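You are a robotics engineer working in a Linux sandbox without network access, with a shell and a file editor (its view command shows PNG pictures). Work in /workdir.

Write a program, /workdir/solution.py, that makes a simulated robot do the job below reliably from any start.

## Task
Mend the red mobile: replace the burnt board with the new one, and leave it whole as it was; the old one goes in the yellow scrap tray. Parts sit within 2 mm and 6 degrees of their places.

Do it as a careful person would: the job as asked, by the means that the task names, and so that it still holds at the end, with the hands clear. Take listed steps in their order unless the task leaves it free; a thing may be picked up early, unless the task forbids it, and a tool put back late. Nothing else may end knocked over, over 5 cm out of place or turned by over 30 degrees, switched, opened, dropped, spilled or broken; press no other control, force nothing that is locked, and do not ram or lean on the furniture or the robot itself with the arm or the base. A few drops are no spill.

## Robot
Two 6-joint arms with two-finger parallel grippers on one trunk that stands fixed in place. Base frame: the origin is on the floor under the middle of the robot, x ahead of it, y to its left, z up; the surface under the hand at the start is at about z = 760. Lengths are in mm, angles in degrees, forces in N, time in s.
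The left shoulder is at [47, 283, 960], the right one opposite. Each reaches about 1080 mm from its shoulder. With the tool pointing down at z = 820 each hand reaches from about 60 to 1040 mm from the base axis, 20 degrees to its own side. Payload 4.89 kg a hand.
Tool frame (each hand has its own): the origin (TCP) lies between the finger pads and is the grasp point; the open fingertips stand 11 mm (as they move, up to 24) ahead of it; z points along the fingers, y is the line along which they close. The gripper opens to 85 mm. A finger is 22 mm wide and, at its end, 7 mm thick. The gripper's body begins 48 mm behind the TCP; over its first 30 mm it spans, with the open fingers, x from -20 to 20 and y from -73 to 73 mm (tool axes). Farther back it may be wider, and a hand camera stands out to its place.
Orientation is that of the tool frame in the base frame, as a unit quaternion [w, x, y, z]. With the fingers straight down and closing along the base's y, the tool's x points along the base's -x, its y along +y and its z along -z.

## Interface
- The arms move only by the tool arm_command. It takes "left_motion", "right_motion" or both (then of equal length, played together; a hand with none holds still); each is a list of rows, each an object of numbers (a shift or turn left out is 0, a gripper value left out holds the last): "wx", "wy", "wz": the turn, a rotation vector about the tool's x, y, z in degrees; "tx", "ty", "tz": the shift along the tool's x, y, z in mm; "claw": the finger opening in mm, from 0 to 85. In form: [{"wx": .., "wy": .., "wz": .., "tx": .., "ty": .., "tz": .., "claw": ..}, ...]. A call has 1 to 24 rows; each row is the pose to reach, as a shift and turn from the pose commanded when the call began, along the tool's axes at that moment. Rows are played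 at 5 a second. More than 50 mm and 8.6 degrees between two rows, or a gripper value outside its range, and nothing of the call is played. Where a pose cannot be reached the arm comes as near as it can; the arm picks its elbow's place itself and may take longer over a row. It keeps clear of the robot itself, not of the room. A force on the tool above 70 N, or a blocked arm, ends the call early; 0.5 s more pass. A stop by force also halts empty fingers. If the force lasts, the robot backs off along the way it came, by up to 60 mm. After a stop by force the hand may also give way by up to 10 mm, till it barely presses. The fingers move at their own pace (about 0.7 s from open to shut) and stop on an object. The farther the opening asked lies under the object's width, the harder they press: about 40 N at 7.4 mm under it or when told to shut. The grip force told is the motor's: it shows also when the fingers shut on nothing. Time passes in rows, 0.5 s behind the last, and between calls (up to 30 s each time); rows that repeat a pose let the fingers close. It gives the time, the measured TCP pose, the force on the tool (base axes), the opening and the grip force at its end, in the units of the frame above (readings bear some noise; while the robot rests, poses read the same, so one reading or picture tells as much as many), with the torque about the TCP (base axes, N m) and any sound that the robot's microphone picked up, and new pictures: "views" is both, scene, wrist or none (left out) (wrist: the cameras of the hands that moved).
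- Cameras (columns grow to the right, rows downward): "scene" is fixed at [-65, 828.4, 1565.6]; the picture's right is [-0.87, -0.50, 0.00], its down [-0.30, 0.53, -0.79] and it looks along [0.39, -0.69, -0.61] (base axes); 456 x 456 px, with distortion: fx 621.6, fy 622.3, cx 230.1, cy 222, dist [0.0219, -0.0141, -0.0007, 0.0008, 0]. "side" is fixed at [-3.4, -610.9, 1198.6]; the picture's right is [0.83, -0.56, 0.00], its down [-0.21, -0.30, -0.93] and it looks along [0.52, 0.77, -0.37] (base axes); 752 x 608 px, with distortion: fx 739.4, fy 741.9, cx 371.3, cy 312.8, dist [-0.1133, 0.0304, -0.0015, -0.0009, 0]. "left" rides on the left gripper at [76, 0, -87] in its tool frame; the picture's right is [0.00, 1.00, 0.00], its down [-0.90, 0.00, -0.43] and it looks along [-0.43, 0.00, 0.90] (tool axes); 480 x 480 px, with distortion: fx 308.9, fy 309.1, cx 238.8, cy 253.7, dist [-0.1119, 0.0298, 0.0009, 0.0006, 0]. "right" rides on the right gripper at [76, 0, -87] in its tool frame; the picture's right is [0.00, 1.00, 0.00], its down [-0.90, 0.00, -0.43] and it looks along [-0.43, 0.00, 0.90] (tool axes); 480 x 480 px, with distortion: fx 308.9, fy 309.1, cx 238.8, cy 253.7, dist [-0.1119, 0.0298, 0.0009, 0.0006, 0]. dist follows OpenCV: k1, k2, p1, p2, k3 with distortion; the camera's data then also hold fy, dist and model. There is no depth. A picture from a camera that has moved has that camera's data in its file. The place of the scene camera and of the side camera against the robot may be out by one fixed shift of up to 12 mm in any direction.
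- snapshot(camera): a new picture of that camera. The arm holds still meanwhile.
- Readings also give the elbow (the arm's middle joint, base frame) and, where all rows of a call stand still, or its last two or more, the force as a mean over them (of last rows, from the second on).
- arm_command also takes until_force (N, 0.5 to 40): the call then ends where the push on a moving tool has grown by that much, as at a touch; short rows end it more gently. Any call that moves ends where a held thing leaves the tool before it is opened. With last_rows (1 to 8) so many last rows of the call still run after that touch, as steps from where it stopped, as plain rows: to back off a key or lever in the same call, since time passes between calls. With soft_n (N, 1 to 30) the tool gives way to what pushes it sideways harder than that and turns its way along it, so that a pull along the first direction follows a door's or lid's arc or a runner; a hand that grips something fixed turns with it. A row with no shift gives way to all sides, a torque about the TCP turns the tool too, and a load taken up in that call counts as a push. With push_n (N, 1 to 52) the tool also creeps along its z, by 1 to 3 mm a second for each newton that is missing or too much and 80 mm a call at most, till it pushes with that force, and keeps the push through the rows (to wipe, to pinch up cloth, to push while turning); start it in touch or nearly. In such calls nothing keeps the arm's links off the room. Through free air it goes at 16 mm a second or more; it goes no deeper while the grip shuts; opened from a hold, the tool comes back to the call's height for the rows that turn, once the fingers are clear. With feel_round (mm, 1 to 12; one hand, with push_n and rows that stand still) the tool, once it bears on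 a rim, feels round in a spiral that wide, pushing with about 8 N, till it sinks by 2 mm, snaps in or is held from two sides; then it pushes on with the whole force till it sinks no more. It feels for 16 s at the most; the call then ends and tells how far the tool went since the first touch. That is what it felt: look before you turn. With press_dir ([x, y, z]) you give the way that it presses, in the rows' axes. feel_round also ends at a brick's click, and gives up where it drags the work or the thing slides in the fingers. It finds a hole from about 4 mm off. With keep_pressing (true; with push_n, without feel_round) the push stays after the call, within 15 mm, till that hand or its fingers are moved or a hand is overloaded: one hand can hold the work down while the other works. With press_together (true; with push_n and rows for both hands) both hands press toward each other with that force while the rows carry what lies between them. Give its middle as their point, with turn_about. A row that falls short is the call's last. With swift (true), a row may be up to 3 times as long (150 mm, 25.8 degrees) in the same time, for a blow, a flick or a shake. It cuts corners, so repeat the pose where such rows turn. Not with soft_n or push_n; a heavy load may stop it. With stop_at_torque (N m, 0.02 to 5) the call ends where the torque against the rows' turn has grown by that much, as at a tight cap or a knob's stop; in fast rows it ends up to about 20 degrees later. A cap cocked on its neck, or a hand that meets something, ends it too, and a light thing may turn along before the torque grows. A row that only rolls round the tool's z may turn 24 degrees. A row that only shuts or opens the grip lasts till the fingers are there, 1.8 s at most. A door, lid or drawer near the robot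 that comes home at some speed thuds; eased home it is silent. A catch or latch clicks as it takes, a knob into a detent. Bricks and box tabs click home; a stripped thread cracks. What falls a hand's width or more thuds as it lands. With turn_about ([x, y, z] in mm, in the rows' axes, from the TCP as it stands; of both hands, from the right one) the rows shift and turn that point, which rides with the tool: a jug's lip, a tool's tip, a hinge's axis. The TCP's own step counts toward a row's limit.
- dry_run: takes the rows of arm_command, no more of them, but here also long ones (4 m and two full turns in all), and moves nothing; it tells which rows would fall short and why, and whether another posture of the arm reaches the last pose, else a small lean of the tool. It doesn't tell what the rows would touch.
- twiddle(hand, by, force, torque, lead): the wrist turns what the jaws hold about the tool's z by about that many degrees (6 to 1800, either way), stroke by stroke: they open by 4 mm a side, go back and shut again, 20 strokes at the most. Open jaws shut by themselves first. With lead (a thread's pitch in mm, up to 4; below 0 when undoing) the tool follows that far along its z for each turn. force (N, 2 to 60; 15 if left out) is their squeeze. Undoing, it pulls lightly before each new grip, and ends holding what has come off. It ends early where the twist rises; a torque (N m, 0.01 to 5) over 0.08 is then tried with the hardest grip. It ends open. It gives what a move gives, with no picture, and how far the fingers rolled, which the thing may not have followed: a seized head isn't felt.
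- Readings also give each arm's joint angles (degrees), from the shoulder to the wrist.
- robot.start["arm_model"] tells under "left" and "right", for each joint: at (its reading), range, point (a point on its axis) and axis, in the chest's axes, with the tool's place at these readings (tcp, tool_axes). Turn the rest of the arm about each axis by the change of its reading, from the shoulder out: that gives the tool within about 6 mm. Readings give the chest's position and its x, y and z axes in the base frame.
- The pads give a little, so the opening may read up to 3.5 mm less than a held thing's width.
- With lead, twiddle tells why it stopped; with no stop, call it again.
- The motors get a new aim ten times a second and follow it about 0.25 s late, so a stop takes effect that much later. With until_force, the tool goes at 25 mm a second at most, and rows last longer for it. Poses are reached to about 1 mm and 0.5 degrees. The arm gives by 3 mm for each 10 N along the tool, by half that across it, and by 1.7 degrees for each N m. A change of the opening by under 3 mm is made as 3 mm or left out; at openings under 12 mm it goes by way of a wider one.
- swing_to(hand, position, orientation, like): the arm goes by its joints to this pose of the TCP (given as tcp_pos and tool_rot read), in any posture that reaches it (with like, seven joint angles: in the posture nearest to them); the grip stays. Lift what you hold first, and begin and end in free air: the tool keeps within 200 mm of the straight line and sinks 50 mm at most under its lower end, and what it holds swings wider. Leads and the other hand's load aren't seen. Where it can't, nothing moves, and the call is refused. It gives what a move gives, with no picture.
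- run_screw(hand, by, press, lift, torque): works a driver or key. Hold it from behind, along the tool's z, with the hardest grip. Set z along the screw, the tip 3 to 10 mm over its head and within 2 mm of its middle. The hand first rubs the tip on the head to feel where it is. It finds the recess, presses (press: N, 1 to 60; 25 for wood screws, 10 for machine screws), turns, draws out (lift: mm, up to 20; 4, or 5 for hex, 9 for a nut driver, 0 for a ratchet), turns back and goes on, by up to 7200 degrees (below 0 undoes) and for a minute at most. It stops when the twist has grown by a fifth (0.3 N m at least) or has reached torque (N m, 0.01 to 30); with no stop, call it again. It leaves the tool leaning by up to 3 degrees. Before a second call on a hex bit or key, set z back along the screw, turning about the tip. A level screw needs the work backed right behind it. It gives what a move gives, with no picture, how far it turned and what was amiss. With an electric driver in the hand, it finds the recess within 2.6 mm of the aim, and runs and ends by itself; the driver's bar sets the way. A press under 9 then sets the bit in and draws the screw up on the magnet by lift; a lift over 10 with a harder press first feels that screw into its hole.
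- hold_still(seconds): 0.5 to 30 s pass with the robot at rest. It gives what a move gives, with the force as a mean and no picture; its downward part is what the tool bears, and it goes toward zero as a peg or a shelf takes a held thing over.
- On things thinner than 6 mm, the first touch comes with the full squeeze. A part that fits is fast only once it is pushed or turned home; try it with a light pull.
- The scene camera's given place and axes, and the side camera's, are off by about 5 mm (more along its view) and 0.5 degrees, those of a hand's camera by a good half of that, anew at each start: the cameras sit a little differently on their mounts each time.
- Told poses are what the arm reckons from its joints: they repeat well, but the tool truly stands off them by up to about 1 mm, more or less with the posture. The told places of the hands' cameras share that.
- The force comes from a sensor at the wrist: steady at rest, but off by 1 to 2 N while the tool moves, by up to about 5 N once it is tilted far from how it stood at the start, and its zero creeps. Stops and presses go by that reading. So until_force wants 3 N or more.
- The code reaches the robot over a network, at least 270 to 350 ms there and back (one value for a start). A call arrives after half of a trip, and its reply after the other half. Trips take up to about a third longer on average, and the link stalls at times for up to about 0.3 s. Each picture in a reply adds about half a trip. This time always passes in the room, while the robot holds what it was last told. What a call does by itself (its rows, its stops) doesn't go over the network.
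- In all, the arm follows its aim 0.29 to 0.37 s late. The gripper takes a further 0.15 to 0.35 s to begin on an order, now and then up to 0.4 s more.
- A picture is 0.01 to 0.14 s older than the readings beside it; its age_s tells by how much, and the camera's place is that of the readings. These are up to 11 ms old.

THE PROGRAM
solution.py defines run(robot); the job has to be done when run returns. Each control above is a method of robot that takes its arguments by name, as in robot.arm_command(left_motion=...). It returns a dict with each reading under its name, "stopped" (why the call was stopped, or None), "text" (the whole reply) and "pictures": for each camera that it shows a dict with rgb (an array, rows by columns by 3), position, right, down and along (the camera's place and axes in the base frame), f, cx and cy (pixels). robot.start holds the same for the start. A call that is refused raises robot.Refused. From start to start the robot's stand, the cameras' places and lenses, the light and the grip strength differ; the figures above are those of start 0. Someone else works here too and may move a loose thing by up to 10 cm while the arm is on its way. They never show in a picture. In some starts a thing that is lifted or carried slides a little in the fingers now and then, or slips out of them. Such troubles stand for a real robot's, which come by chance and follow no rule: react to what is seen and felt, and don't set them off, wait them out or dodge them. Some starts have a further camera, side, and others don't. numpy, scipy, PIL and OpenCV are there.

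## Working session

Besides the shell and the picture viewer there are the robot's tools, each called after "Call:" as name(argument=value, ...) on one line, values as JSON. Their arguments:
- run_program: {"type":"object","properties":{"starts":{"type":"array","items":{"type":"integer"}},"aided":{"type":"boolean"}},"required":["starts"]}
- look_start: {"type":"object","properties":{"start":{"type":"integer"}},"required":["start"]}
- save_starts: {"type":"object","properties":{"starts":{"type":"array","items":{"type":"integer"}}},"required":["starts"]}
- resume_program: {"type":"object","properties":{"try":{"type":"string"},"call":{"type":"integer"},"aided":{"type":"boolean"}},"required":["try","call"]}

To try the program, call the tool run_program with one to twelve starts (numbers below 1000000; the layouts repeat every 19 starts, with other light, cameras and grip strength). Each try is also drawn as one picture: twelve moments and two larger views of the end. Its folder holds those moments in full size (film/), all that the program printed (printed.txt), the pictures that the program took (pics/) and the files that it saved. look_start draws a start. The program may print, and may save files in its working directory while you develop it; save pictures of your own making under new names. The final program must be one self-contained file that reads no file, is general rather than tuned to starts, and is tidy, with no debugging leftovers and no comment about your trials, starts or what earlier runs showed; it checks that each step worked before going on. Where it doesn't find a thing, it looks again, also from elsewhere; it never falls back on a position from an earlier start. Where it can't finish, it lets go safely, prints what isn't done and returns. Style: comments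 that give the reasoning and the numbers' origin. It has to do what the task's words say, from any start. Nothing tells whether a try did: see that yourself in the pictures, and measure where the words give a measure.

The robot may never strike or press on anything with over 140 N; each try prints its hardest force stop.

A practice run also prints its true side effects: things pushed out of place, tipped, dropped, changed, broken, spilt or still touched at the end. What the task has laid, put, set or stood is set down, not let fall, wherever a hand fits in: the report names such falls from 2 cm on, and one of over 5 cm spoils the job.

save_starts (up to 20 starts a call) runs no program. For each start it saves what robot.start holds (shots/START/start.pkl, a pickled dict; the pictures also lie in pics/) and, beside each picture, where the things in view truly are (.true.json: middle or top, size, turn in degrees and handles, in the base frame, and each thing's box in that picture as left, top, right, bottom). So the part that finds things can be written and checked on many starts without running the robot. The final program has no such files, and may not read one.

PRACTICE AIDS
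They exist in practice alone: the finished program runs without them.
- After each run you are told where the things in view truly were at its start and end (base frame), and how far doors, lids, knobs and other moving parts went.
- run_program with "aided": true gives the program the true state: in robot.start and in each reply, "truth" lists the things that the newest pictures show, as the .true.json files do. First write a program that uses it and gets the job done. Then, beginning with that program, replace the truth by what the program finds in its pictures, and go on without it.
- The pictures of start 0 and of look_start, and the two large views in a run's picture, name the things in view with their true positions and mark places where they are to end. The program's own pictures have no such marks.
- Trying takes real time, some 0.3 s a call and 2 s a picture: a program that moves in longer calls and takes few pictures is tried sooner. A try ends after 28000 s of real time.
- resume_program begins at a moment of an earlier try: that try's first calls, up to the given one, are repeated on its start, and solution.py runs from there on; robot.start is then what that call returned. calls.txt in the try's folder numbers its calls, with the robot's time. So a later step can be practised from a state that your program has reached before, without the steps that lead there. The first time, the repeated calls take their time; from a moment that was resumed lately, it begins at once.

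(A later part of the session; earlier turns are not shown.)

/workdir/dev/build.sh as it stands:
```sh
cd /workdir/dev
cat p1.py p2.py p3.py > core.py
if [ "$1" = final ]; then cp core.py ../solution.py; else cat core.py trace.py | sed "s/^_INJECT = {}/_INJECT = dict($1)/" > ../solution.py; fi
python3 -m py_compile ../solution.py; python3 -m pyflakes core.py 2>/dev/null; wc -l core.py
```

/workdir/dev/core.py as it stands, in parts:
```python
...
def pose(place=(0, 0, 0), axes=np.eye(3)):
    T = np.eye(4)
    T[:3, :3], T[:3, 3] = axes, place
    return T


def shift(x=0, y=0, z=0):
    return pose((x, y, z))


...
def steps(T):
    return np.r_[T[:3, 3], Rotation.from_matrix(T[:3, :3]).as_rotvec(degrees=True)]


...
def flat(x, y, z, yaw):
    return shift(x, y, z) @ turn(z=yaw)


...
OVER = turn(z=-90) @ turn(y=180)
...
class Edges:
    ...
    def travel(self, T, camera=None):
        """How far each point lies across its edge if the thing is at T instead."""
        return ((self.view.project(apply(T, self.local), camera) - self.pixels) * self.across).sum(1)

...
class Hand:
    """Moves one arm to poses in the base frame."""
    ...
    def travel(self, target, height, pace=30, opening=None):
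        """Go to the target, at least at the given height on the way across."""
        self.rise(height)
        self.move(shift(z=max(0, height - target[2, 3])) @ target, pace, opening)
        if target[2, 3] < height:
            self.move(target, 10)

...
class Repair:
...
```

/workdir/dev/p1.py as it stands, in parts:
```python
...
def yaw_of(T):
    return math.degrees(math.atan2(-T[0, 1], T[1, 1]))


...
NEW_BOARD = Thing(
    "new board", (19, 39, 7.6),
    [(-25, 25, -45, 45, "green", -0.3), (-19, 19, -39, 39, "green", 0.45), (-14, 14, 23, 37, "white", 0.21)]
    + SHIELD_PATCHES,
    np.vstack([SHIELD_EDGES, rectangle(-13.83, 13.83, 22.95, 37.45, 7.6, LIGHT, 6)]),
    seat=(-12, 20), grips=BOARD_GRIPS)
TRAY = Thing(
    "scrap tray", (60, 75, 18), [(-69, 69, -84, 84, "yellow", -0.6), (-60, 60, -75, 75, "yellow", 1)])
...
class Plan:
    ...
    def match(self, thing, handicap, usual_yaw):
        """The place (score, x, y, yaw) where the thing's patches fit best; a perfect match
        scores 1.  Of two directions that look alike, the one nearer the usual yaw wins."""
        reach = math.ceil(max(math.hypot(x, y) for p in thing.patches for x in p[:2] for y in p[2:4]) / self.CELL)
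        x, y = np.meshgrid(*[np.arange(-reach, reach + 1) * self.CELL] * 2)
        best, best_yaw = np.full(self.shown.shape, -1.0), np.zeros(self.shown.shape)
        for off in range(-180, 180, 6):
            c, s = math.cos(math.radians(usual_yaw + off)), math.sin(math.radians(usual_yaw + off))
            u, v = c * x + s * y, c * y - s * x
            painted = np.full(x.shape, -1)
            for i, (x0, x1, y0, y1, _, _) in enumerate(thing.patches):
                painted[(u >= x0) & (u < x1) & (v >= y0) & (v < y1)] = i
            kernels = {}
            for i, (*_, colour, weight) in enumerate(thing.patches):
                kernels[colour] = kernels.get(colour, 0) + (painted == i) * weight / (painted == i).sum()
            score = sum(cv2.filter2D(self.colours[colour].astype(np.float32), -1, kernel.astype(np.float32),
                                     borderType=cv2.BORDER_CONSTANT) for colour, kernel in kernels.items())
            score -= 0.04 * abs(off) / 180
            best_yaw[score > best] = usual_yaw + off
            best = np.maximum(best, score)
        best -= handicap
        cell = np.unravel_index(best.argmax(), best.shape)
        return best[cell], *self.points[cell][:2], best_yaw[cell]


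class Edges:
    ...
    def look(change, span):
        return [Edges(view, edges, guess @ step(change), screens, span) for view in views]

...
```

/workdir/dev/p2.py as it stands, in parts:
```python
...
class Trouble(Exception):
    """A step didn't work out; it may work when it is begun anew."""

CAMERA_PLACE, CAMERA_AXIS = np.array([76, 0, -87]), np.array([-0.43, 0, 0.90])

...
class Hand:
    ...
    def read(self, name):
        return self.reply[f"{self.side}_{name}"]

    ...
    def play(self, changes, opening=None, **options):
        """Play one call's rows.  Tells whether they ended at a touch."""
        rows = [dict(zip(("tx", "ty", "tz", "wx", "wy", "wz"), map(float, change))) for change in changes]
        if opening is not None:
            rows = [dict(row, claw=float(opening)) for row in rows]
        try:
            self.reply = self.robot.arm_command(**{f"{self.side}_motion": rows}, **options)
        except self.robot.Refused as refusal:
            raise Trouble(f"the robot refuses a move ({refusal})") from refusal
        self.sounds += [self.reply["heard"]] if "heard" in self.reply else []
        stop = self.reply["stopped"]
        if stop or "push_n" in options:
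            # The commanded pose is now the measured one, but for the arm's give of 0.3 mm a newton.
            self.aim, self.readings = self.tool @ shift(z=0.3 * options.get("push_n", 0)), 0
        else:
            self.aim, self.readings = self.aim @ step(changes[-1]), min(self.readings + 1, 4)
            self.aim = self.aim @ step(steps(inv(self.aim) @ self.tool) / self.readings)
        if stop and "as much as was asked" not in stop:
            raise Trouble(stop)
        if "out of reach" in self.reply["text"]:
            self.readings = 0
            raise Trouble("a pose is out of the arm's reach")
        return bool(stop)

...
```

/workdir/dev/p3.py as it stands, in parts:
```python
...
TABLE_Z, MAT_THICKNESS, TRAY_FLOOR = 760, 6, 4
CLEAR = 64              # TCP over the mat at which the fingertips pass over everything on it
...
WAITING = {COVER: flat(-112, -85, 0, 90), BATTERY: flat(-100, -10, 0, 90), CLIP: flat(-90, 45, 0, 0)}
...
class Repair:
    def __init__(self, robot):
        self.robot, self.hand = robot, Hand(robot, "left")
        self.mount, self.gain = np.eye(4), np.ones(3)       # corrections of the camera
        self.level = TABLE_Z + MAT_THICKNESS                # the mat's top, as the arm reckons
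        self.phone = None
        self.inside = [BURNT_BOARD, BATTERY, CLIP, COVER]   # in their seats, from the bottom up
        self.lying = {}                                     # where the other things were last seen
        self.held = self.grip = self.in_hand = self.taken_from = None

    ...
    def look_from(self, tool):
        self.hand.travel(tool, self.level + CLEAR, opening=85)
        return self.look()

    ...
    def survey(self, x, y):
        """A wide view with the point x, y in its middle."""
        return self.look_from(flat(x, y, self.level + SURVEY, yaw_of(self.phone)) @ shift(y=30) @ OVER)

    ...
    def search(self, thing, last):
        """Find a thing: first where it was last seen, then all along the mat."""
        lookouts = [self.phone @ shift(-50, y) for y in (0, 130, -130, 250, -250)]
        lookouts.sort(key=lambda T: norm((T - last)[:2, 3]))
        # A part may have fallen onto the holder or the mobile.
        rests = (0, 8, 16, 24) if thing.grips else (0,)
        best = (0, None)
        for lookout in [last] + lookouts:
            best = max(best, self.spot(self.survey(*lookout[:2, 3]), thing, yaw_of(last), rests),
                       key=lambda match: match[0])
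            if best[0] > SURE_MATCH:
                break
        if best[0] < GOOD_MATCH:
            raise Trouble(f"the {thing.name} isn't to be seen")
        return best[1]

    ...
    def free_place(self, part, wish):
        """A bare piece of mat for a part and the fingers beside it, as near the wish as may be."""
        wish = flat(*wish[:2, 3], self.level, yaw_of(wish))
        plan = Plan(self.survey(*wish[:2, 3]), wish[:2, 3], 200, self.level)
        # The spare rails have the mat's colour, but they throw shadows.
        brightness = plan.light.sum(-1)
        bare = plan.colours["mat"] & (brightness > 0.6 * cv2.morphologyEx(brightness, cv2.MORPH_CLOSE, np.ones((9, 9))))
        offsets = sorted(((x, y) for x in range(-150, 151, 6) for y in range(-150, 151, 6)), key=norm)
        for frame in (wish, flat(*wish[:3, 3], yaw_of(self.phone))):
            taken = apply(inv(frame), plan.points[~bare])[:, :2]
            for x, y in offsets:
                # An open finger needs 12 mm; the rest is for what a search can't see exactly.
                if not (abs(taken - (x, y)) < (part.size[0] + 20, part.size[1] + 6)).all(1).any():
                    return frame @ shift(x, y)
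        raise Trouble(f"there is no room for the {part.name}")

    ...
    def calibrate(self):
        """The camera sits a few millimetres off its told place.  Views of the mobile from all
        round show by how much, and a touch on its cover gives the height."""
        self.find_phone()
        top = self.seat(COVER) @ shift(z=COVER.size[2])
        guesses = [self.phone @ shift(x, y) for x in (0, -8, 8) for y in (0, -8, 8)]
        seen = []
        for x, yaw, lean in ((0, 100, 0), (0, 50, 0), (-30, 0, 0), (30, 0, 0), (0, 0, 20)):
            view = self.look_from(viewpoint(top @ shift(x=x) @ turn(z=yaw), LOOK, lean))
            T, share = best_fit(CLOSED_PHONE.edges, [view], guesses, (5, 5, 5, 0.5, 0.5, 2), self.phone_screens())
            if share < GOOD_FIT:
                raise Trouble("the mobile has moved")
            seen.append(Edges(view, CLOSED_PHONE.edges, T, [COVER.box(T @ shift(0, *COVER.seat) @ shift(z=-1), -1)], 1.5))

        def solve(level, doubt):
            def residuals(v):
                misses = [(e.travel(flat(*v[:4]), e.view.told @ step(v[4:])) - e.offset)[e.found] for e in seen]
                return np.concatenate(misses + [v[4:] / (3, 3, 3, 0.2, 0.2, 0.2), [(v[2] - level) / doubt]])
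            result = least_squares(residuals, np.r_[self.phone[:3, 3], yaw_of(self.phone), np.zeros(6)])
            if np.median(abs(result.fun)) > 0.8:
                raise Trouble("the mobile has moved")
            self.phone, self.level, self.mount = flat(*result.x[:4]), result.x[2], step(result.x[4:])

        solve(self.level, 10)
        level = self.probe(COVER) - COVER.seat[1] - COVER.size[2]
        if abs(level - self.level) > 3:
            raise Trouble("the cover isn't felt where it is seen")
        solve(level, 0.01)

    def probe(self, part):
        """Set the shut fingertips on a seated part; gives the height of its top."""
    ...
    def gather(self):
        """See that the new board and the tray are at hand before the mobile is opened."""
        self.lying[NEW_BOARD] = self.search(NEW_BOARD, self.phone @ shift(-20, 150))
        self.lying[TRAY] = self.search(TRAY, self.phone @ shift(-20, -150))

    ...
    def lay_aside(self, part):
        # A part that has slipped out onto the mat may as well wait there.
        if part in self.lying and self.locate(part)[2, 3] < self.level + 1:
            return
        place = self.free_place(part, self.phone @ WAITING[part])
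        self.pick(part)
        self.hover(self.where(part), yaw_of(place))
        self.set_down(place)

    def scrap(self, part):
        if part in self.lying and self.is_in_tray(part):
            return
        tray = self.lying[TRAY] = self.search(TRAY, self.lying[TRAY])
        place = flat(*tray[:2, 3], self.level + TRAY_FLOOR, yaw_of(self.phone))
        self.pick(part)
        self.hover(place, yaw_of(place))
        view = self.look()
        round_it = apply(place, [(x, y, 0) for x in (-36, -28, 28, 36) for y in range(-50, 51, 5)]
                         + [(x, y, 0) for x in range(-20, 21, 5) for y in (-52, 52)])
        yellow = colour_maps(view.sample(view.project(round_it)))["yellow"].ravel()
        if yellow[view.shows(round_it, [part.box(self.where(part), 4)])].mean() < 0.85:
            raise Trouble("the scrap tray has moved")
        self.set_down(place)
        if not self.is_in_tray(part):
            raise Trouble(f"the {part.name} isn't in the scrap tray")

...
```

Call:
run_program(starts=[137,138,139,140,141], aided=true)

```text
start 137: the program ran to its end; ended at 911 s after 537 calls; force stops 0; side effects: none; picture: runs/032_start137/film.png
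truly, at the start (base frame, mm): new board middle [465.0, 165.0, 777.0], turned -90.0 degrees; keypad shell middle [455.0, -10.0, 787.0], turned -90.0 degrees; battery cover middle [455.0, -10.0, 792.0], turned -90.0 degrees; yellow scrap tray top [445.0, -215.0, 770.0], turned -90.0 degrees; leaflet middle [645.0, 30.0, 893.0], turned -90.0 degrees; suction cup middle [650.0, 290.0, 781.0], turned 90.0 degrees; phone holder middle [455.0, -17.0, 775.0], turned -90.0 degrees; job board middle [405.0, -10.0, 766.0], turned -90.0 degrees; scrap tray middle [445.0, -215.0, 775.0], turned -90.0 degrees; precision screwdriver middle [786.0, -228.0, 770.0], turned 60.0 degrees; cleaning brush middle [812.0, -267.0, 772.0], turned 63.0 degrees; screwdriver swivel cap middle [816.0, -175.0, 770.0], turned to -0.0 degrees (shut 0.0, open 360.0); sim card middle [780.0, -405.0, 762.0], turned 92.0 degrees; sim card middle [780.0, -426.0, 762.0], turned -177.0 degrees; inner frame middle [834.0, -108.0, 766.0], turned -1.0 degrees; volume key middle [762.0, -458.0, 763.0], turned 67.0 degrees
truly, at the end (base frame, mm): new board middle [455.0, -22.0, 790.0], turned -90.0 degrees; small battery middle [455.0, -30.0, 791.0], turned -90.0 degrees; keypad shell middle [455.0, -10.0, 787.0], turned -90.0 degrees; aerial clip middle [374.0, -20.0, 769.0], turned 91.0 degrees; battery cover middle [342.0, -63.0, 772.0], turned -12.0 degrees; burnt board middle [446.0, -216.0, 774.0], turned -72.0 degrees; yellow scrap tray top [445.0, -215.0, 770.0], turned -90.0 degrees; phone holder middle [455.0, -18.0, 775.0], turned -90.0 degrees; job board middle [405.0, -10.0, 766.0], turned -90.0 degrees; leaflet middle [645.0, 30.0, 893.0], turned -90.0 degrees; scrap tray middle [445.0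, -215.0, 775.0], turned -90.0 degrees; picture frame strut middle [475.0, -676.0, 798.0], turned to 0.0 degrees (shut -88.0, open 0.0); picture frame middle [553.0, -676.0, 818.0], turned 90.0 degrees
truly, parts that move: screwdriver swivel cap turns from 0 (shut) to 360 (open) degrees: -0 at the start, -0 to -0 on the way, -0 at the end; picture frame strut turns from -88 (shut) to 0 (open) degrees: 0 at the start, 0 to 0 on the way, 0 at the end
Trouble: the cover has moved.
Trouble: the aerial clip has moved.
Trouble: the battery has moved.
Trouble: the burnt board has moved.
Trouble: the new board has moved.
Trouble: the mobile has moved.
Trouble: the battery has moved.
Trouble: the mobile has moved.
Trouble: the aerial clip isn't home.
Trouble: the aerial clip lies askew in the fingers.
Trouble: the aerial clip lies askew in the fingers.
Trouble: the aerial clip lies askew in the fingers.
Trouble: the mobile has moved.
Not done: put in the aerial clip, put in the cover, see that the burnt board is still in the tray.
calls 537 time 910.7 pics 155

start 138: the program ran to its end; ended at 715 s after 397 calls; force stops 0; side effects: none; picture: runs/032_start138/film.png
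truly, at the start (base frame, mm): new board middle [415.0, 215.0, 777.0], turned -90.0 degrees; keypad shell middle [405.0, 40.0, 787.0], turned -90.0 degrees; battery cover middle [405.0, 40.0, 792.0], turned -90.0 degrees; yellow scrap tray top [395.0, -165.0, 770.0], turned -90.0 degrees; suction cup middle [600.0, 340.0, 781.0], turned 90.0 degrees; leaflet middle [595.0, 80.0, 893.0], turned -90.0 degrees; precision screwdriver middle [736.0, -178.0, 770.0], turned 60.0 degrees; cleaning brush middle [762.0, -217.0, 772.0], turned 63.0 degrees; scrap tray middle [395.0, -165.0, 775.0], turned -90.0 degrees; screwdriver swivel cap middle [766.0, -125.0, 770.0], turned to -0.0 degrees (shut 0.0, open 360.0); sim card middle [730.0, -355.0, 762.0], turned 92.0 degrees; sim card middle [730.0, -376.0, 762.0], turned -177.0 degrees; volume key middle [712.0, -408.0, 763.0], turned 67.0 degrees; inner frame middle [784.0, -58.0, 766.0], turned -1.0 degrees; sim tray middle [737.0, -399.0, 765.0], turned 95.0 degrees; repair mat middle [825.0, -275.0, 762.0], turned 90.0 degrees
truly, at the end (base frame, mm): new board middle [405.0, 28.0, 790.0], turned -90.0 degrees; keypad shell middle [405.0, 40.0, 787.0], turned -90.0 degrees; battery cover middle [405.0, 40.0, 792.0], turned -90.0 degrees; burnt board middle [384.0, -177.0, 774.0], turned -90.0 degrees; yellow scrap tray top [395.0, -165.0, 770.0], turned -90.0 degrees; scrap tray middle [395.0, -165.0, 775.0], turned -90.0 degrees; phone holder middle [405.0, 32.0, 775.0], turned -90.0 degrees; job board middle [355.0, 40.0, 766.0], turned -90.0 degrees; leaflet middle [595.0, 80.0, 893.0], turned -90.0 degrees; precision screwdriver middle [736.0, -178.0, 770.0], turned 60.0 degrees; picture frame strut middle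 [425.0, -626.0, 798.0], turned to 0.0 degrees (shut -88.0, open 0.0); screwdriver swivel cap middle [766.0, -125.0, 770.0], turned to -0.0 degrees (shut 0.0, open 360.0); cleaning brush middle [762.0, -217.0, 772.0], turned 63.0 degrees; inner frame middle [784.0, -58.0, 766.0], turned -1.0 degrees; picture frame middle [503.0, -626.0, 818.0], turned 90.0 degrees; sim card middle [730.0, -355.0, 762.0], turned 92.0 degrees
truly, parts that move: screwdriver swivel cap turns from 0 (shut) to 360 (open) degrees: -0 at the start, -0 to -0 on the way, -0 at the end; picture frame strut turns from -88 (shut) to 0 (open) degrees: 0 at the start, 0 to 0 on the way, 0 at the end
Trouble: the mobile has moved.
Trouble: the cover has moved.
Trouble: the aerial clip has moved.
Trouble: the battery has moved.
Trouble: the mobile has moved.
Trouble: the mobile has moved.
Trouble: the cover has moved.
The mobile is mended.
calls 397 time 714.7 pics 111

start 139: the program ran to its end; ended at 286 s after 124 calls; force stops 0; side effects: none; picture: runs/032_start139/film.png
truly, at the start (base frame, mm): new board middle [515.0, 115.0, 777.0], turned -90.0 degrees; keypad shell middle [505.0, -60.0, 787.0], turned -90.0 degrees; battery cover middle [505.0, -60.0, 792.0], turned -90.0 degrees; yellow scrap tray top [495.0, -265.0, 770.0], turned -90.0 degrees; leaflet middle [695.0, -20.0, 893.0], turned -90.0 degrees; phone holder middle [505.0, -67.0, 775.0], turned -90.0 degrees; suction cup middle [700.0, 240.0, 781.0], turned 90.0 degrees; job board middle [455.0, -60.0, 766.0], turned -90.0 degrees; scrap tray middle [495.0, -265.0, 775.0], turned -90.0 degrees; picture frame middle [603.0, -726.0, 818.0], turned 90.0 degrees; sim card middle [830.0,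 -455.0, 762.0], turned 92.0 degrees; sim card middle [830.0, -476.0, 762.0], turned -177.0 degrees; sim tray middle [837.0, -499.0, 765.0], turned 95.0 degrees; picture frame strut middle [525.0, -726.0, 798.0], turned to 0.0 degrees (shut -88.0, open 0.0); cleaning brush middle [862.0, -317.0, 772.0], turned 63.0 degrees; precision screwdriver middle [836.0, -278.0, 770.0], turned 60.0 degrees
truly, at the end (base frame, mm): new board middle [515.0, 115.0, 777.0], turned -90.0 degrees; small battery middle [505.0, -80.0, 791.0], turned -90.0 degrees; keypad shell middle [505.0, -60.0, 787.0], turned -90.0 degrees; aerial clip middle [399.0, -72.0, 769.0], turned 101.0 degrees; battery cover middle [393.0, -146.0, 772.0], turned 0.0 degrees; burnt board middle [505.0, -72.0, 790.0], turned -90.0 degrees; yellow scrap tray top [495.0, -265.0, 770.0], turned -90.0 degrees; leaflet middle [695.0, -20.0, 893.0], turned -90.0 degrees; phone holder middle [505.0, -68.0, 775.0], turned -90.0 degrees; job board middle [455.0, -60.0, 766.0], turned -90.0 degrees; scrap tray middle [495.0, -265.0, 775.0], turned -90.0 degrees; inner frame middle [884.0, -158.0, 766.0], turned -1.0 degrees; suction cup middle [700.0, 240.0, 781.0], turned 90.0 degrees; cleaning brush middle [862.0, -317.0, 772.0], turned 63.0 degrees
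truly, parts that move: picture frame strut turns from -88 (shut) to 0 (open) degrees: 0 at the start, 0 to 0 on the way, 0 at the end
Trouble: the mobile has moved.
Trouble: the aerial clip has moved.
Trouble: there is no room for the battery.
Trouble: there is no room for the battery.
Trouble: there is no room for the battery.
Trouble: there is no room for the battery.
Trouble: there is no room for the battery.
Trouble: there is no room for the battery.
Not done: take off the battery, scrap the burnt board, put in the new board, put in the battery, put in the aerial clip, put in the cover, see that the burnt board is still in the tray.
calls 124 time 286.0 pics 37

start 140: the program ran to its end; ended at 804 s after 475 calls; force stops 0; side effects: none; picture: runs/032_start140/film.png
truly, at the start (base frame, mm): new board middle [465.0, 115.0, 777.0], turned -90.0 degrees; keypad shell middle [455.0, -60.0, 787.0], turned -90.0 degrees; battery cover middle [455.0, -60.0, 792.0], turned -90.0 degrees; yellow scrap tray top [445.0, -265.0, 770.0], turned -90.0 degrees; scrap tray middle [445.0, -265.0, 775.0], turned -90.0 degrees; leaflet middle [645.0, -20.0, 893.0], turned -90.0 degrees; suction cup middle [650.0, 240.0, 781.0], turned 90.0 degrees; precision screwdriver middle [786.0, -277.0, 770.0], turned 61.0 degrees; cleaning brush middle [812.0, -317.0, 772.0], turned 63.0 degrees; screwdriver swivel cap middle [816.0, -225.0, 770.0], turned to -0.0 degrees (shut 0.0, open 360.0); sim card middle [780.0, -455.0, 762.0], turned 92.0 degrees; phone holder middle [455.0, -67.0, 775.0], turned -90.0 degrees; sim card middle [780.0, -476.0, 762.0], turned -177.0 degrees; inner frame middle [835.0, -158.0, 766.0], turned -1.0 degrees; sim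 tray middle [787.0, -498.0, 765.0], turned 95.0 degrees; pry tool middle [874.0, -260.0, 763.0], turned 54.0 degrees
truly, at the end (base frame, mm): new board middle [455.0, -72.0, 790.0], turned -90.0 degrees; keypad shell middle [455.0, -60.0, 787.0], turned -90.0 degrees; battery cover middle [455.0, -60.0, 792.0], turned -90.0 degrees; burnt board middle [444.0, -268.0, 774.0], turned -90.0 degrees; yellow scrap tray top [445.0, -265.0, 770.0], turned -90.0 degrees; scrap tray middle [445.0, -265.0, 775.0], turned -90.0 degrees; phone holder middle [455.0, -67.0, 775.0], turned -90.0 degrees; job board middle [405.0, -60.0, 766.0], turned -90.0 degrees; leaflet middle [645.0, -20.0, 893.0], turned -90.0 degrees; picture frame strut middle [475.0, -726.0, 798.0], turned to 0.0 degrees (shut -88.0, open 0.0); precision screwdriver middle [786.0, -277.0, 770.0], turned 61.0 degrees; picture frame middle [553.0, -726.0, 818.0], turned 90.0 degrees; cleaning brush middle [812.0, -317.0, 772.0], turned 63.0 degrees; inner frame middle [835.0, -158.0, 766.0], turned -1.0 degrees
truly, parts that move: screwdriver swivel cap turns from 0 (shut) to 360 (open) degrees: -0 at the start, -0 to -0 on the way, -0 at the end; picture frame strut turns from -88 (shut) to 0 (open) degrees: 0 at the start, 0 to 0 on the way, 0 at the end
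Trouble: the aerial clip has moved.
Trouble: the battery has moved.
Trouble: stopped in row 6 (left hand): the held thing left the tool; the commanded pose is now the measured one.
Trouble: the battery has moved.
Trouble: the burnt board has moved.
Trouble: stopped in row 5 (left hand): the held thing left the tool; the commanded pose is now the measured one.
Trouble: the burnt board has moved.
Trouble: the new board has moved.
Trouble: the mobile has moved.
The mobile is mended.
calls 475 time 803.7 pics 142

start 141: the program ran to its end; ended at 555 s after 312 calls; force stops 0; side effects: none; picture: runs/032_start141/film.png
truly, at the start (base frame, mm): new board middle [415.0, 165.0, 777.0], turned -90.0 degrees; keypad shell middle [405.0, -10.0, 787.0], turned -90.0 degrees; battery cover middle [405.0, -10.0, 792.0], turned -90.0 degrees; yellow scrap tray top [395.0, -215.0, 770.0], turned -90.0 degrees; leaflet middle [595.0, 30.0, 893.0], turned -90.0 degrees; precision screwdriver middle [736.0, -228.0, 770.0], turned 60.0 degrees; suction cup middle [600.0, 290.0, 781.0], turned 90.0 degrees; cleaning brush middle [762.0, -267.0, 772.0], turned 63.0 degrees; screwdriver swivel cap middle [766.0, -175.0, 770.0], turned to -0.0 degrees (shut 0.0, open 360.0); inner frame middle [784.0, -108.0, 766.0], turned -1.0 degrees; pry tool middle [824.0, -210.0, 763.0], turned 54.0 degrees; sim card middle [730.0, -405.0, 762.0], turned 92.0 degrees; back cover middle [789.0, -105.0, 761.0], turned 0.0 degrees; repair mat middle [825.0, -325.0, 762.0], turned 90.0 degrees; sim card middle [730.0, -426.0, 762.0], turned -177.0 degrees; fingerprint sensor middle [761.0, -420.0, 763.0], turned 86.0 degrees
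truly, at the end (base frame, mm): new board middle [405.0, -22.0, 790.0], turned -90.0 degrees; small battery middle [307.0, -19.0, 769.0], turned 0.0 degrees; keypad shell middle [405.0, -10.0, 787.0], turned -90.0 degrees; aerial clip middle [315.0, 36.0, 769.0], turned -90.0 degrees; battery cover middle [302.0, -95.0, 772.0], turned 2.0 degrees; burnt board middle [395.0, -217.0, 774.0], turned -89.0 degrees; yellow scrap tray top [395.0, -215.0, 770.0], turned -90.0 degrees; scrap tray middle [395.0, -215.0, 775.0], turned -90.0 degrees; job board middle [355.0, -10.0, 766.0], turned -90.0 degrees; phone holder middle [405.0, -17.0, 775.0], turned -90.0 degrees; leaflet middle [595.0, 30.0, 893.0], turned -90.0 degrees; picture frame strut middle [425.0, -676.0, 798.0], turned to 0.0 degrees (shut -88.0, open 0.0); picture frame middle [503.0, -676.0, 818.0], turned 90.0 degrees
truly, parts that move: screwdriver swivel cap turns from 0 (shut) to 360 (open) degrees: -0 at the start, -0 to -0 on the way, -0 at the end; picture frame strut turns from -88 (shut) to 0 (open) degrees: 0 at the start, 0 to 0 on the way, 0 at the end
Trouble: the mobile has moved.
Trouble: the cover has moved.
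Trouble: the burnt board has moved.
Trouble: the new board has moved.
Trouble: the mobile has moved.
Trouble: a pose is out of the arm's reach.
Trouble: a pose is out of the arm's reach.
Trouble: a pose is out of the arm's reach.
Trouble: a pose is out of the arm's reach.
Trouble: a pose is out of the arm's reach.
Not done: put in the battery, put in the aerial clip, put in the cover, see that the burnt board is still in the tray.
calls 312 time 555.2 pics 99
```

```bash
cd /workdir; f(){ grep -v "fit n\|< spot\|> locate\|< locate\|view_phone" $1 | awk -v a=$2 -v b=$3 '$1>=a && $1<=b' | sed -E 's/ +/ /g; s/stopped in row.*changed by.*/TOUCH/; s/F \[.*\] op/op/' | cut -c1-125; }; echo 137; grep -n "SHAKE\|TRUTH aerial\|TROUBLE" runs/032_start137/trace.txt | sed -E 's/ +/ /g' | cut -d: -f2 | cut -c1-100| tail -22 | head -14; echo 139; f runs/032_start139/trace.txt 62 108; echo 141; f runs/032_start141/trace.txt 232 262
```

```text
137
283 479.5 TROUBLE take the battery has moved
340 587.1 SHAKE ('in', 'aerial clip') -2 -40 yaw 14
343 591.8 TRUTH aerial clip [449.0, -32.0, 802.0] 14.0 0 [799.0, 806.0]
343 591.8 TROUBLE put_in the mobile has moved
352 609.4 TRUTH aerial clip [308.0, -14.0, 769.0] 6.0 0 [766.0, 772.0]
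382 664.4 TRUTH aerial clip [456.0, -27.0, 803.0] 179.0 3 [799.0, 807.0]
385 667.8 TRUTH aerial clip [455.0, -28.0, 799.0] 180.0 1 [796.0, 802.0]
397 695.6 TRUTH aerial clip [457.0, -28.0, 797.0] 180.0 0 [794.0, 800.0]
399 697.8 TROUBLE put_in the aerial clip isn't home
418 722.8 TRUTH aerial clip [456.0, -28.0, 802.0] 181.0 1 [798.0, 805.0]
418 722.8 TROUBLE put_in the aerial clip lies askew in the fingers
425 735.3 TRUTH aerial clip [459.0, -28.0, 795.0] 180.0 8 [790.0, 800.0]
445 761.7 TRUTH aerial clip [455.0, -28.0, 802.0] 179.0 2 [798.0, 805.0]
445 761.7 TROUBLE put_in the aerial clip lies askew in the fingers
139
 62 121.9 TROUBLE take the aerial clip has moved
 62 121.9 > let_go ()
 63 124.1 . {} [492.6, -80.1, 815.6] op 53.6 g 0.0 
 64 125.7 > lay_aside (aerial clip)
 64 125.7 > free_place (aerial clip [399.3 -71.9 765.7 y10.8 t0.0])
 66 127.9 < free_place = [399.3 -71.9 765.7 y10.8 t0.0]
 66 127.9 > pick (aerial clip)
 66 127.9 > take (aerial clip G(33 1.5 x0 y2))
 66 127.9 > is_seated (aerial clip)
 70 133.0 > search (mobile [496.2 -99.3 765.7 y10.8 t0.0])
 72 135.6 < search = [504.9 -62.6 765.7 y178.8 t0.0]
 77 146.9 < is_seated = False
 81 151.6 < measure (aerial clip (v25 v26) [505.2 -78.1 789.5 y-179.9 t0.0]) = None
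 81 151.6 > search (aerial clip [505.2 -78.1 789.5 y-179.9 t0.0])
 85 160.6 < search = [503.9 -41.7 789.7 y174.1 t0.0]
 89 168.0 < measure (aerial clip (v29 v30) [503.9 -41.7 789.7 y174.1 t0.0]) = [505.3 -42.3 790.4 y179.9 t0.0]
 92 174.8 . {'until_force': 3.0} [505.5, -44.7, 815.0] op 43.2 g 0.0 
 94 177.8 . {} [505.4, -44.8, 816.5] op 32.8 g 39.9 pop
 97 183.0 < take = True
 99 190.1 > set_down ([399.3 -71.9 765.7 y10.8 t0.0])
102 198.8 . {'until_force': 3.0} [399.2, -69.4, 791.8] op 32.8 g 39.8 TOUCH
103 200.4 . {} [399.1, -69.5, 791.8] op 42.9 g 0.1 
104 202.1 > lay_aside (battery)
104 202.1 > free_place (battery [605.2 -49.9 765.7 y-89.9 t0.0])
108 211.0 TRUTH aerial clip [399.0, -72.0, 769.0] 191.0 0 [766.0, 772.0]
108 211.0 TROUBLE free_place there is no room for the battery
108 211.0 > let_go ()
141
234 428.5 . {'until_force': 3.0} [307.1, -18.5, 790.4] op 34.0 g 43.3 TOUCH
235 430.1 . {} [307.1, -18.5, 790.4] op 43.6 g 0.0 
237 433.5 . {} [307.1, -18.5, 804.8] op 53.5 g 0.0 
240 436.8 TRUTH small battery [307.0, -19.0, 769.0] 90.0 0 [766.0, 772.0]
242 438.9 < measure (battery (v68 v69) [305.9 -18.2 764.8 y89.8 t0.2]) = [306.7 -18.0 764.8 y89.7 t0.0]
242 438.9 > put_in (battery)
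246 445.0 > search (mobile [321.6 -63.9 764.7 y15.5 t0.0])
255 462.4 TROUBLE search a pose is out of the arm's reach
255 462.4 > let_go ()
256 463.6 . {} [301.3, -176.5, 934.9] op 85.2 g 0.1 
256 463.6 > put_in (battery)
260 467.9 > search (mobile [321.6 -63.9 764.7 y15.5 t0.0])
```

```bash
cd /workdir/dev; cat > e12.py <<'EOF'

def run(robot):
    R = Repair(robot)
    idle = Hand(robot, "right"); idle.travel(pose((340, -540, 1100), idle.aim[:3, :3]), 1100, pace=40)
    h = R.hand; h.travel(shift(400, 0, 900) @ OVER, 0)
    first = True
    for z, yaw, dy in ((790, 0, 0), (790, 90, 0), (840, 0, 0), (840, 90, 0)):
        print('z', z, 'yaw', yaw)
        for x in (200, 240, 280, 320, 360, 400):
            out = ''
            for y in range(-340, 301, 40):
                T = flat(x, y, z, yaw) @ OVER
                ch = steps(inv(h.aim) @ T)
                r = robot.dry_run(left_motion=[dict(zip(("tx", "ty", "tz", "wx", "wy", "wz"), map(float, ch)))])
                t = r['text']; bad = 'short' in t or 'out of reach' in t or 'robot itself' in t
                if first and (bad or y == 300): print(x, y, t[:300]); first = not bad
                out += '#' if bad else '.'
            print(x, out)
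EOF
cat core.py e12.py > ../solution.py
```

```text
(no output)
```

Call:
run_program(starts=[141], aided=true)

```text
start 141: the program ran to its end; ended at 152 s after 411 calls; force stops 0; side effects: none; picture: runs/033_start141/film.png
truly, at the start (base frame, mm): new board middle [415.0, 165.0, 777.0], turned -90.0 degrees; keypad shell middle [405.0, -10.0, 787.0], turned -90.0 degrees; battery cover middle [405.0, -10.0, 792.0], turned -90.0 degrees; yellow scrap tray top [395.0, -215.0, 770.0], turned -90.0 degrees; leaflet middle [595.0, 30.0, 893.0], turned -90.0 degrees; precision screwdriver middle [736.0, -228.0, 770.0], turned 60.0 degrees; suction cup middle [600.0, 290.0, 781.0], turned 90.0 degrees; cleaning brush middle [762.0, -267.0, 772.0], turned 63.0 degrees; screwdriver swivel cap middle [766.0, -175.0, 770.0], turned to -0.0 degrees (shut 0.0, open 360.0); inner frame middle [784.0, -108.0, 766.0], turned -1.0 degrees; pry tool middle [824.0, -210.0, 763.0], turned 54.0 degrees; sim card middle [730.0, -405.0, 762.0], turned 92.0 degrees; back cover middle [789.0, -105.0, 761.0], turned 0.0 degrees; repair mat middle [825.0, -325.0, 762.0], turned 90.0 degrees; sim card middle [730.0, -426.0, 762.0], turned -177.0 degrees; fingerprint sensor middle [761.0, -420.0, 763.0], turned 86.0 degrees
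truly, at the end (base frame, mm): new board middle [415.0, 165.0, 777.0], turned -90.0 degrees; keypad shell middle [405.0, -10.0, 787.0], turned -90.0 degrees; battery cover middle [405.0, -10.0, 792.0], turned -90.0 degrees; yellow scrap tray top [395.0, -215.0, 770.0], turned -90.0 degrees; phone holder middle [405.0, -17.0, 775.0], turned -90.0 degrees; job board middle [355.0, -10.0, 766.0], turned -90.0 degrees; leaflet middle [595.0, 30.0, 893.0], turned -90.0 degrees; scrap tray middle [395.0, -215.0, 775.0], turned -90.0 degrees; picture frame strut middle [425.0, -676.0, 798.0], turned to 0.0 degrees (shut -88.0, open 0.0); picture frame middle [503.0, -676.0, 818.0], turned 90.0 degrees; suction cup middle [600.0, 290.0, 781.0], turned 90.0 degrees; inner frame middle [784.0, -108.0, 766.0], turned -1.0 degrees; precision screwdriver middle [736.0, -228.0, 770.0], turned 60.0 degrees; screwdriver swivel cap middle [766.0, -175.0, 770.0], turned to -0.0 degrees (shut 0.0, open 360.0); back cover middle [789.0, -105.0, 761.0], turned 0.0 degrees
truly, parts that move: screwdriver swivel cap turns from 0 (shut) to 360 (open) degrees: -0 at the start, -0 to -0 on the way, -0 at the end; picture frame strut turns from -88 (shut) to 0 (open) degrees: 0 at the start, 0 to 0 on the way, 0 at the end
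z 790 yaw 0
200 -340 left hand would fall short: row 1 (row 1: the arm would meet the other arm; short by 115.0 mm and 0.0 degrees; no clear posture reaches the last pose from here)
200 #################
240 ###............##
280 ##..............#
320 .................
360 .................
400 .................
z 790 yaw 90
200 ####..........###
240 ###............##
280 ##..............#
320 #................
360 .................
400 .................
z 840 yaw 0
200 ####...........##
240 ###.............#
280 ###..............
320 .................
360 .................
400 .................
z 840 yaw 90
200 ####...........##
240 ####............#
280 ###..............
320 ##...............
360 .................
400 .................
```

```bash
cd /workdir/dev; python3 - <<'EOF'
p1=open('p1.py').read()
p1=p1.replace('''        for off in range(-180, 180, 6):
''','''        # The holder looks much the same from either end, but only a part that falls may spin round.
        for off in range(-180, 180, 6) if thing.grips else range(-84, 85, 6):
''')
open('p1.py','w').write(p1)
p2=open('p2.py').read()
p2=p2.replace('''CAMERA_PLACE, CAMERA_AXIS =''','''class OutOfReach(Trouble):
    """The arm has come as near to a pose as it can."""


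CAMERA_PLACE, CAMERA_AXIS =''')
p2=p2.replace('''raise Trouble("a pose is out of the arm's reach")''','''raise OutOfReach("a pose is out of the arm's reach")''')
open('p2.py','w').write(p2)
p3=open('p3.py').read()
p3=p3.replace('''        self.hand.travel(tool, self.level + CLEAR, opening=85)
        return self.look()''','''        with suppress(OutOfReach):
            self.hand.travel(tool, self.level + CLEAR, opening=85)
        return self.look()''')
p3=p3.replace('''        self.phone = None
''','''        self.phone = self.home = None                       # the holder now, and where it first stood
''')
p3=p3.replace("yaw_of(self.phone)) @ shift(y=30) @ OVER)","yaw_of(self.home)) @ shift(y=30) @ OVER)")
p3=p3.replace("lookouts = [self.phone @ shift(-50, y)","lookouts = [self.home @ shift(-50, y)")
p3=p3.replace("flat(*wish[:3, 3], yaw_of(self.phone))","flat(*wish[:3, 3], yaw_of(self.home))")
p3=p3.replace("        solve(level, 0.01)\n","        solve(level, 0.01)\n        self.home = self.phone\n")
p3=p3.replace("self.search(NEW_BOARD, self.phone @","self.search(NEW_BOARD, self.home @").replace("self.search(TRAY, self.phone @","self.search(TRAY, self.home @")
p3=p3.replace("self.phone @ WAITING[part]","self.home @ WAITING[part]")
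p3=p3.replace("self.level + TRAY_FLOOR, yaw_of(self.phone))","self.level + TRAY_FLOOR, yaw_of(tray))")
open('p3.py','w').write(p3)
EOF
grep -n "self.phone" p3.py | cut -c1-140; sh build.sh 'shake=0.6'
```

```text
43:        self.phone = self.home = None                       # the holder now, and where it first stood
51:        return self.phone @ shift(0, *part.seat)
70:                self.screens(PHONE, self.level) + [(self.phone, *SHELL_BOX)])
123:        T, share = fit(self.phone_model().edges, views, self.phone, (3, 3, 0.1, 0.05, 0.05, 2), self.phone_screens())
125:            self.phone = flat(*T[:2, 3], self.level, yaw_of(T))
131:            views = self.look_twice(self.phone @ shift(0, y, 20), 6)
134:            self.phone = self.search(self.phone_model(), self.phone)
162:        holder, _ = fit(self.phone_model().edges, views, self.phone, (1, 1, 2, 0.05, 0.05, 1), self.phone_screens())
222:                    self.phone = T
234:        guesses = [self.phone @ shift(x, y) for x in (0, -8, 8) for y in (0, -8, 8)]
238:            T, share = best_fit(CLOSED_PHONE.edges, [view], guesses, (5, 5, 5, 0.5, 0.5, 2), self.phone_screens())
247:            result = least_squares(residuals, np.r_[self.phone[:3, 3], yaw_of(self.phone), np.zeros(6)])
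250:            self.phone, self.level, self.mount = flat(*result.x[:4]), result.x[2], step(result.x[4:])
257:        self.home = self.phone
993 core.py
```

```bash
cd /workdir/dev; sed -i 's/self.level + TRAY_FLOOR, yaw_of(tray))/self.level + TRAY_FLOOR, yaw_of(self.home))/' p3.py; sh build.sh 'shake=0.7'
```

```text
993 core.py
```

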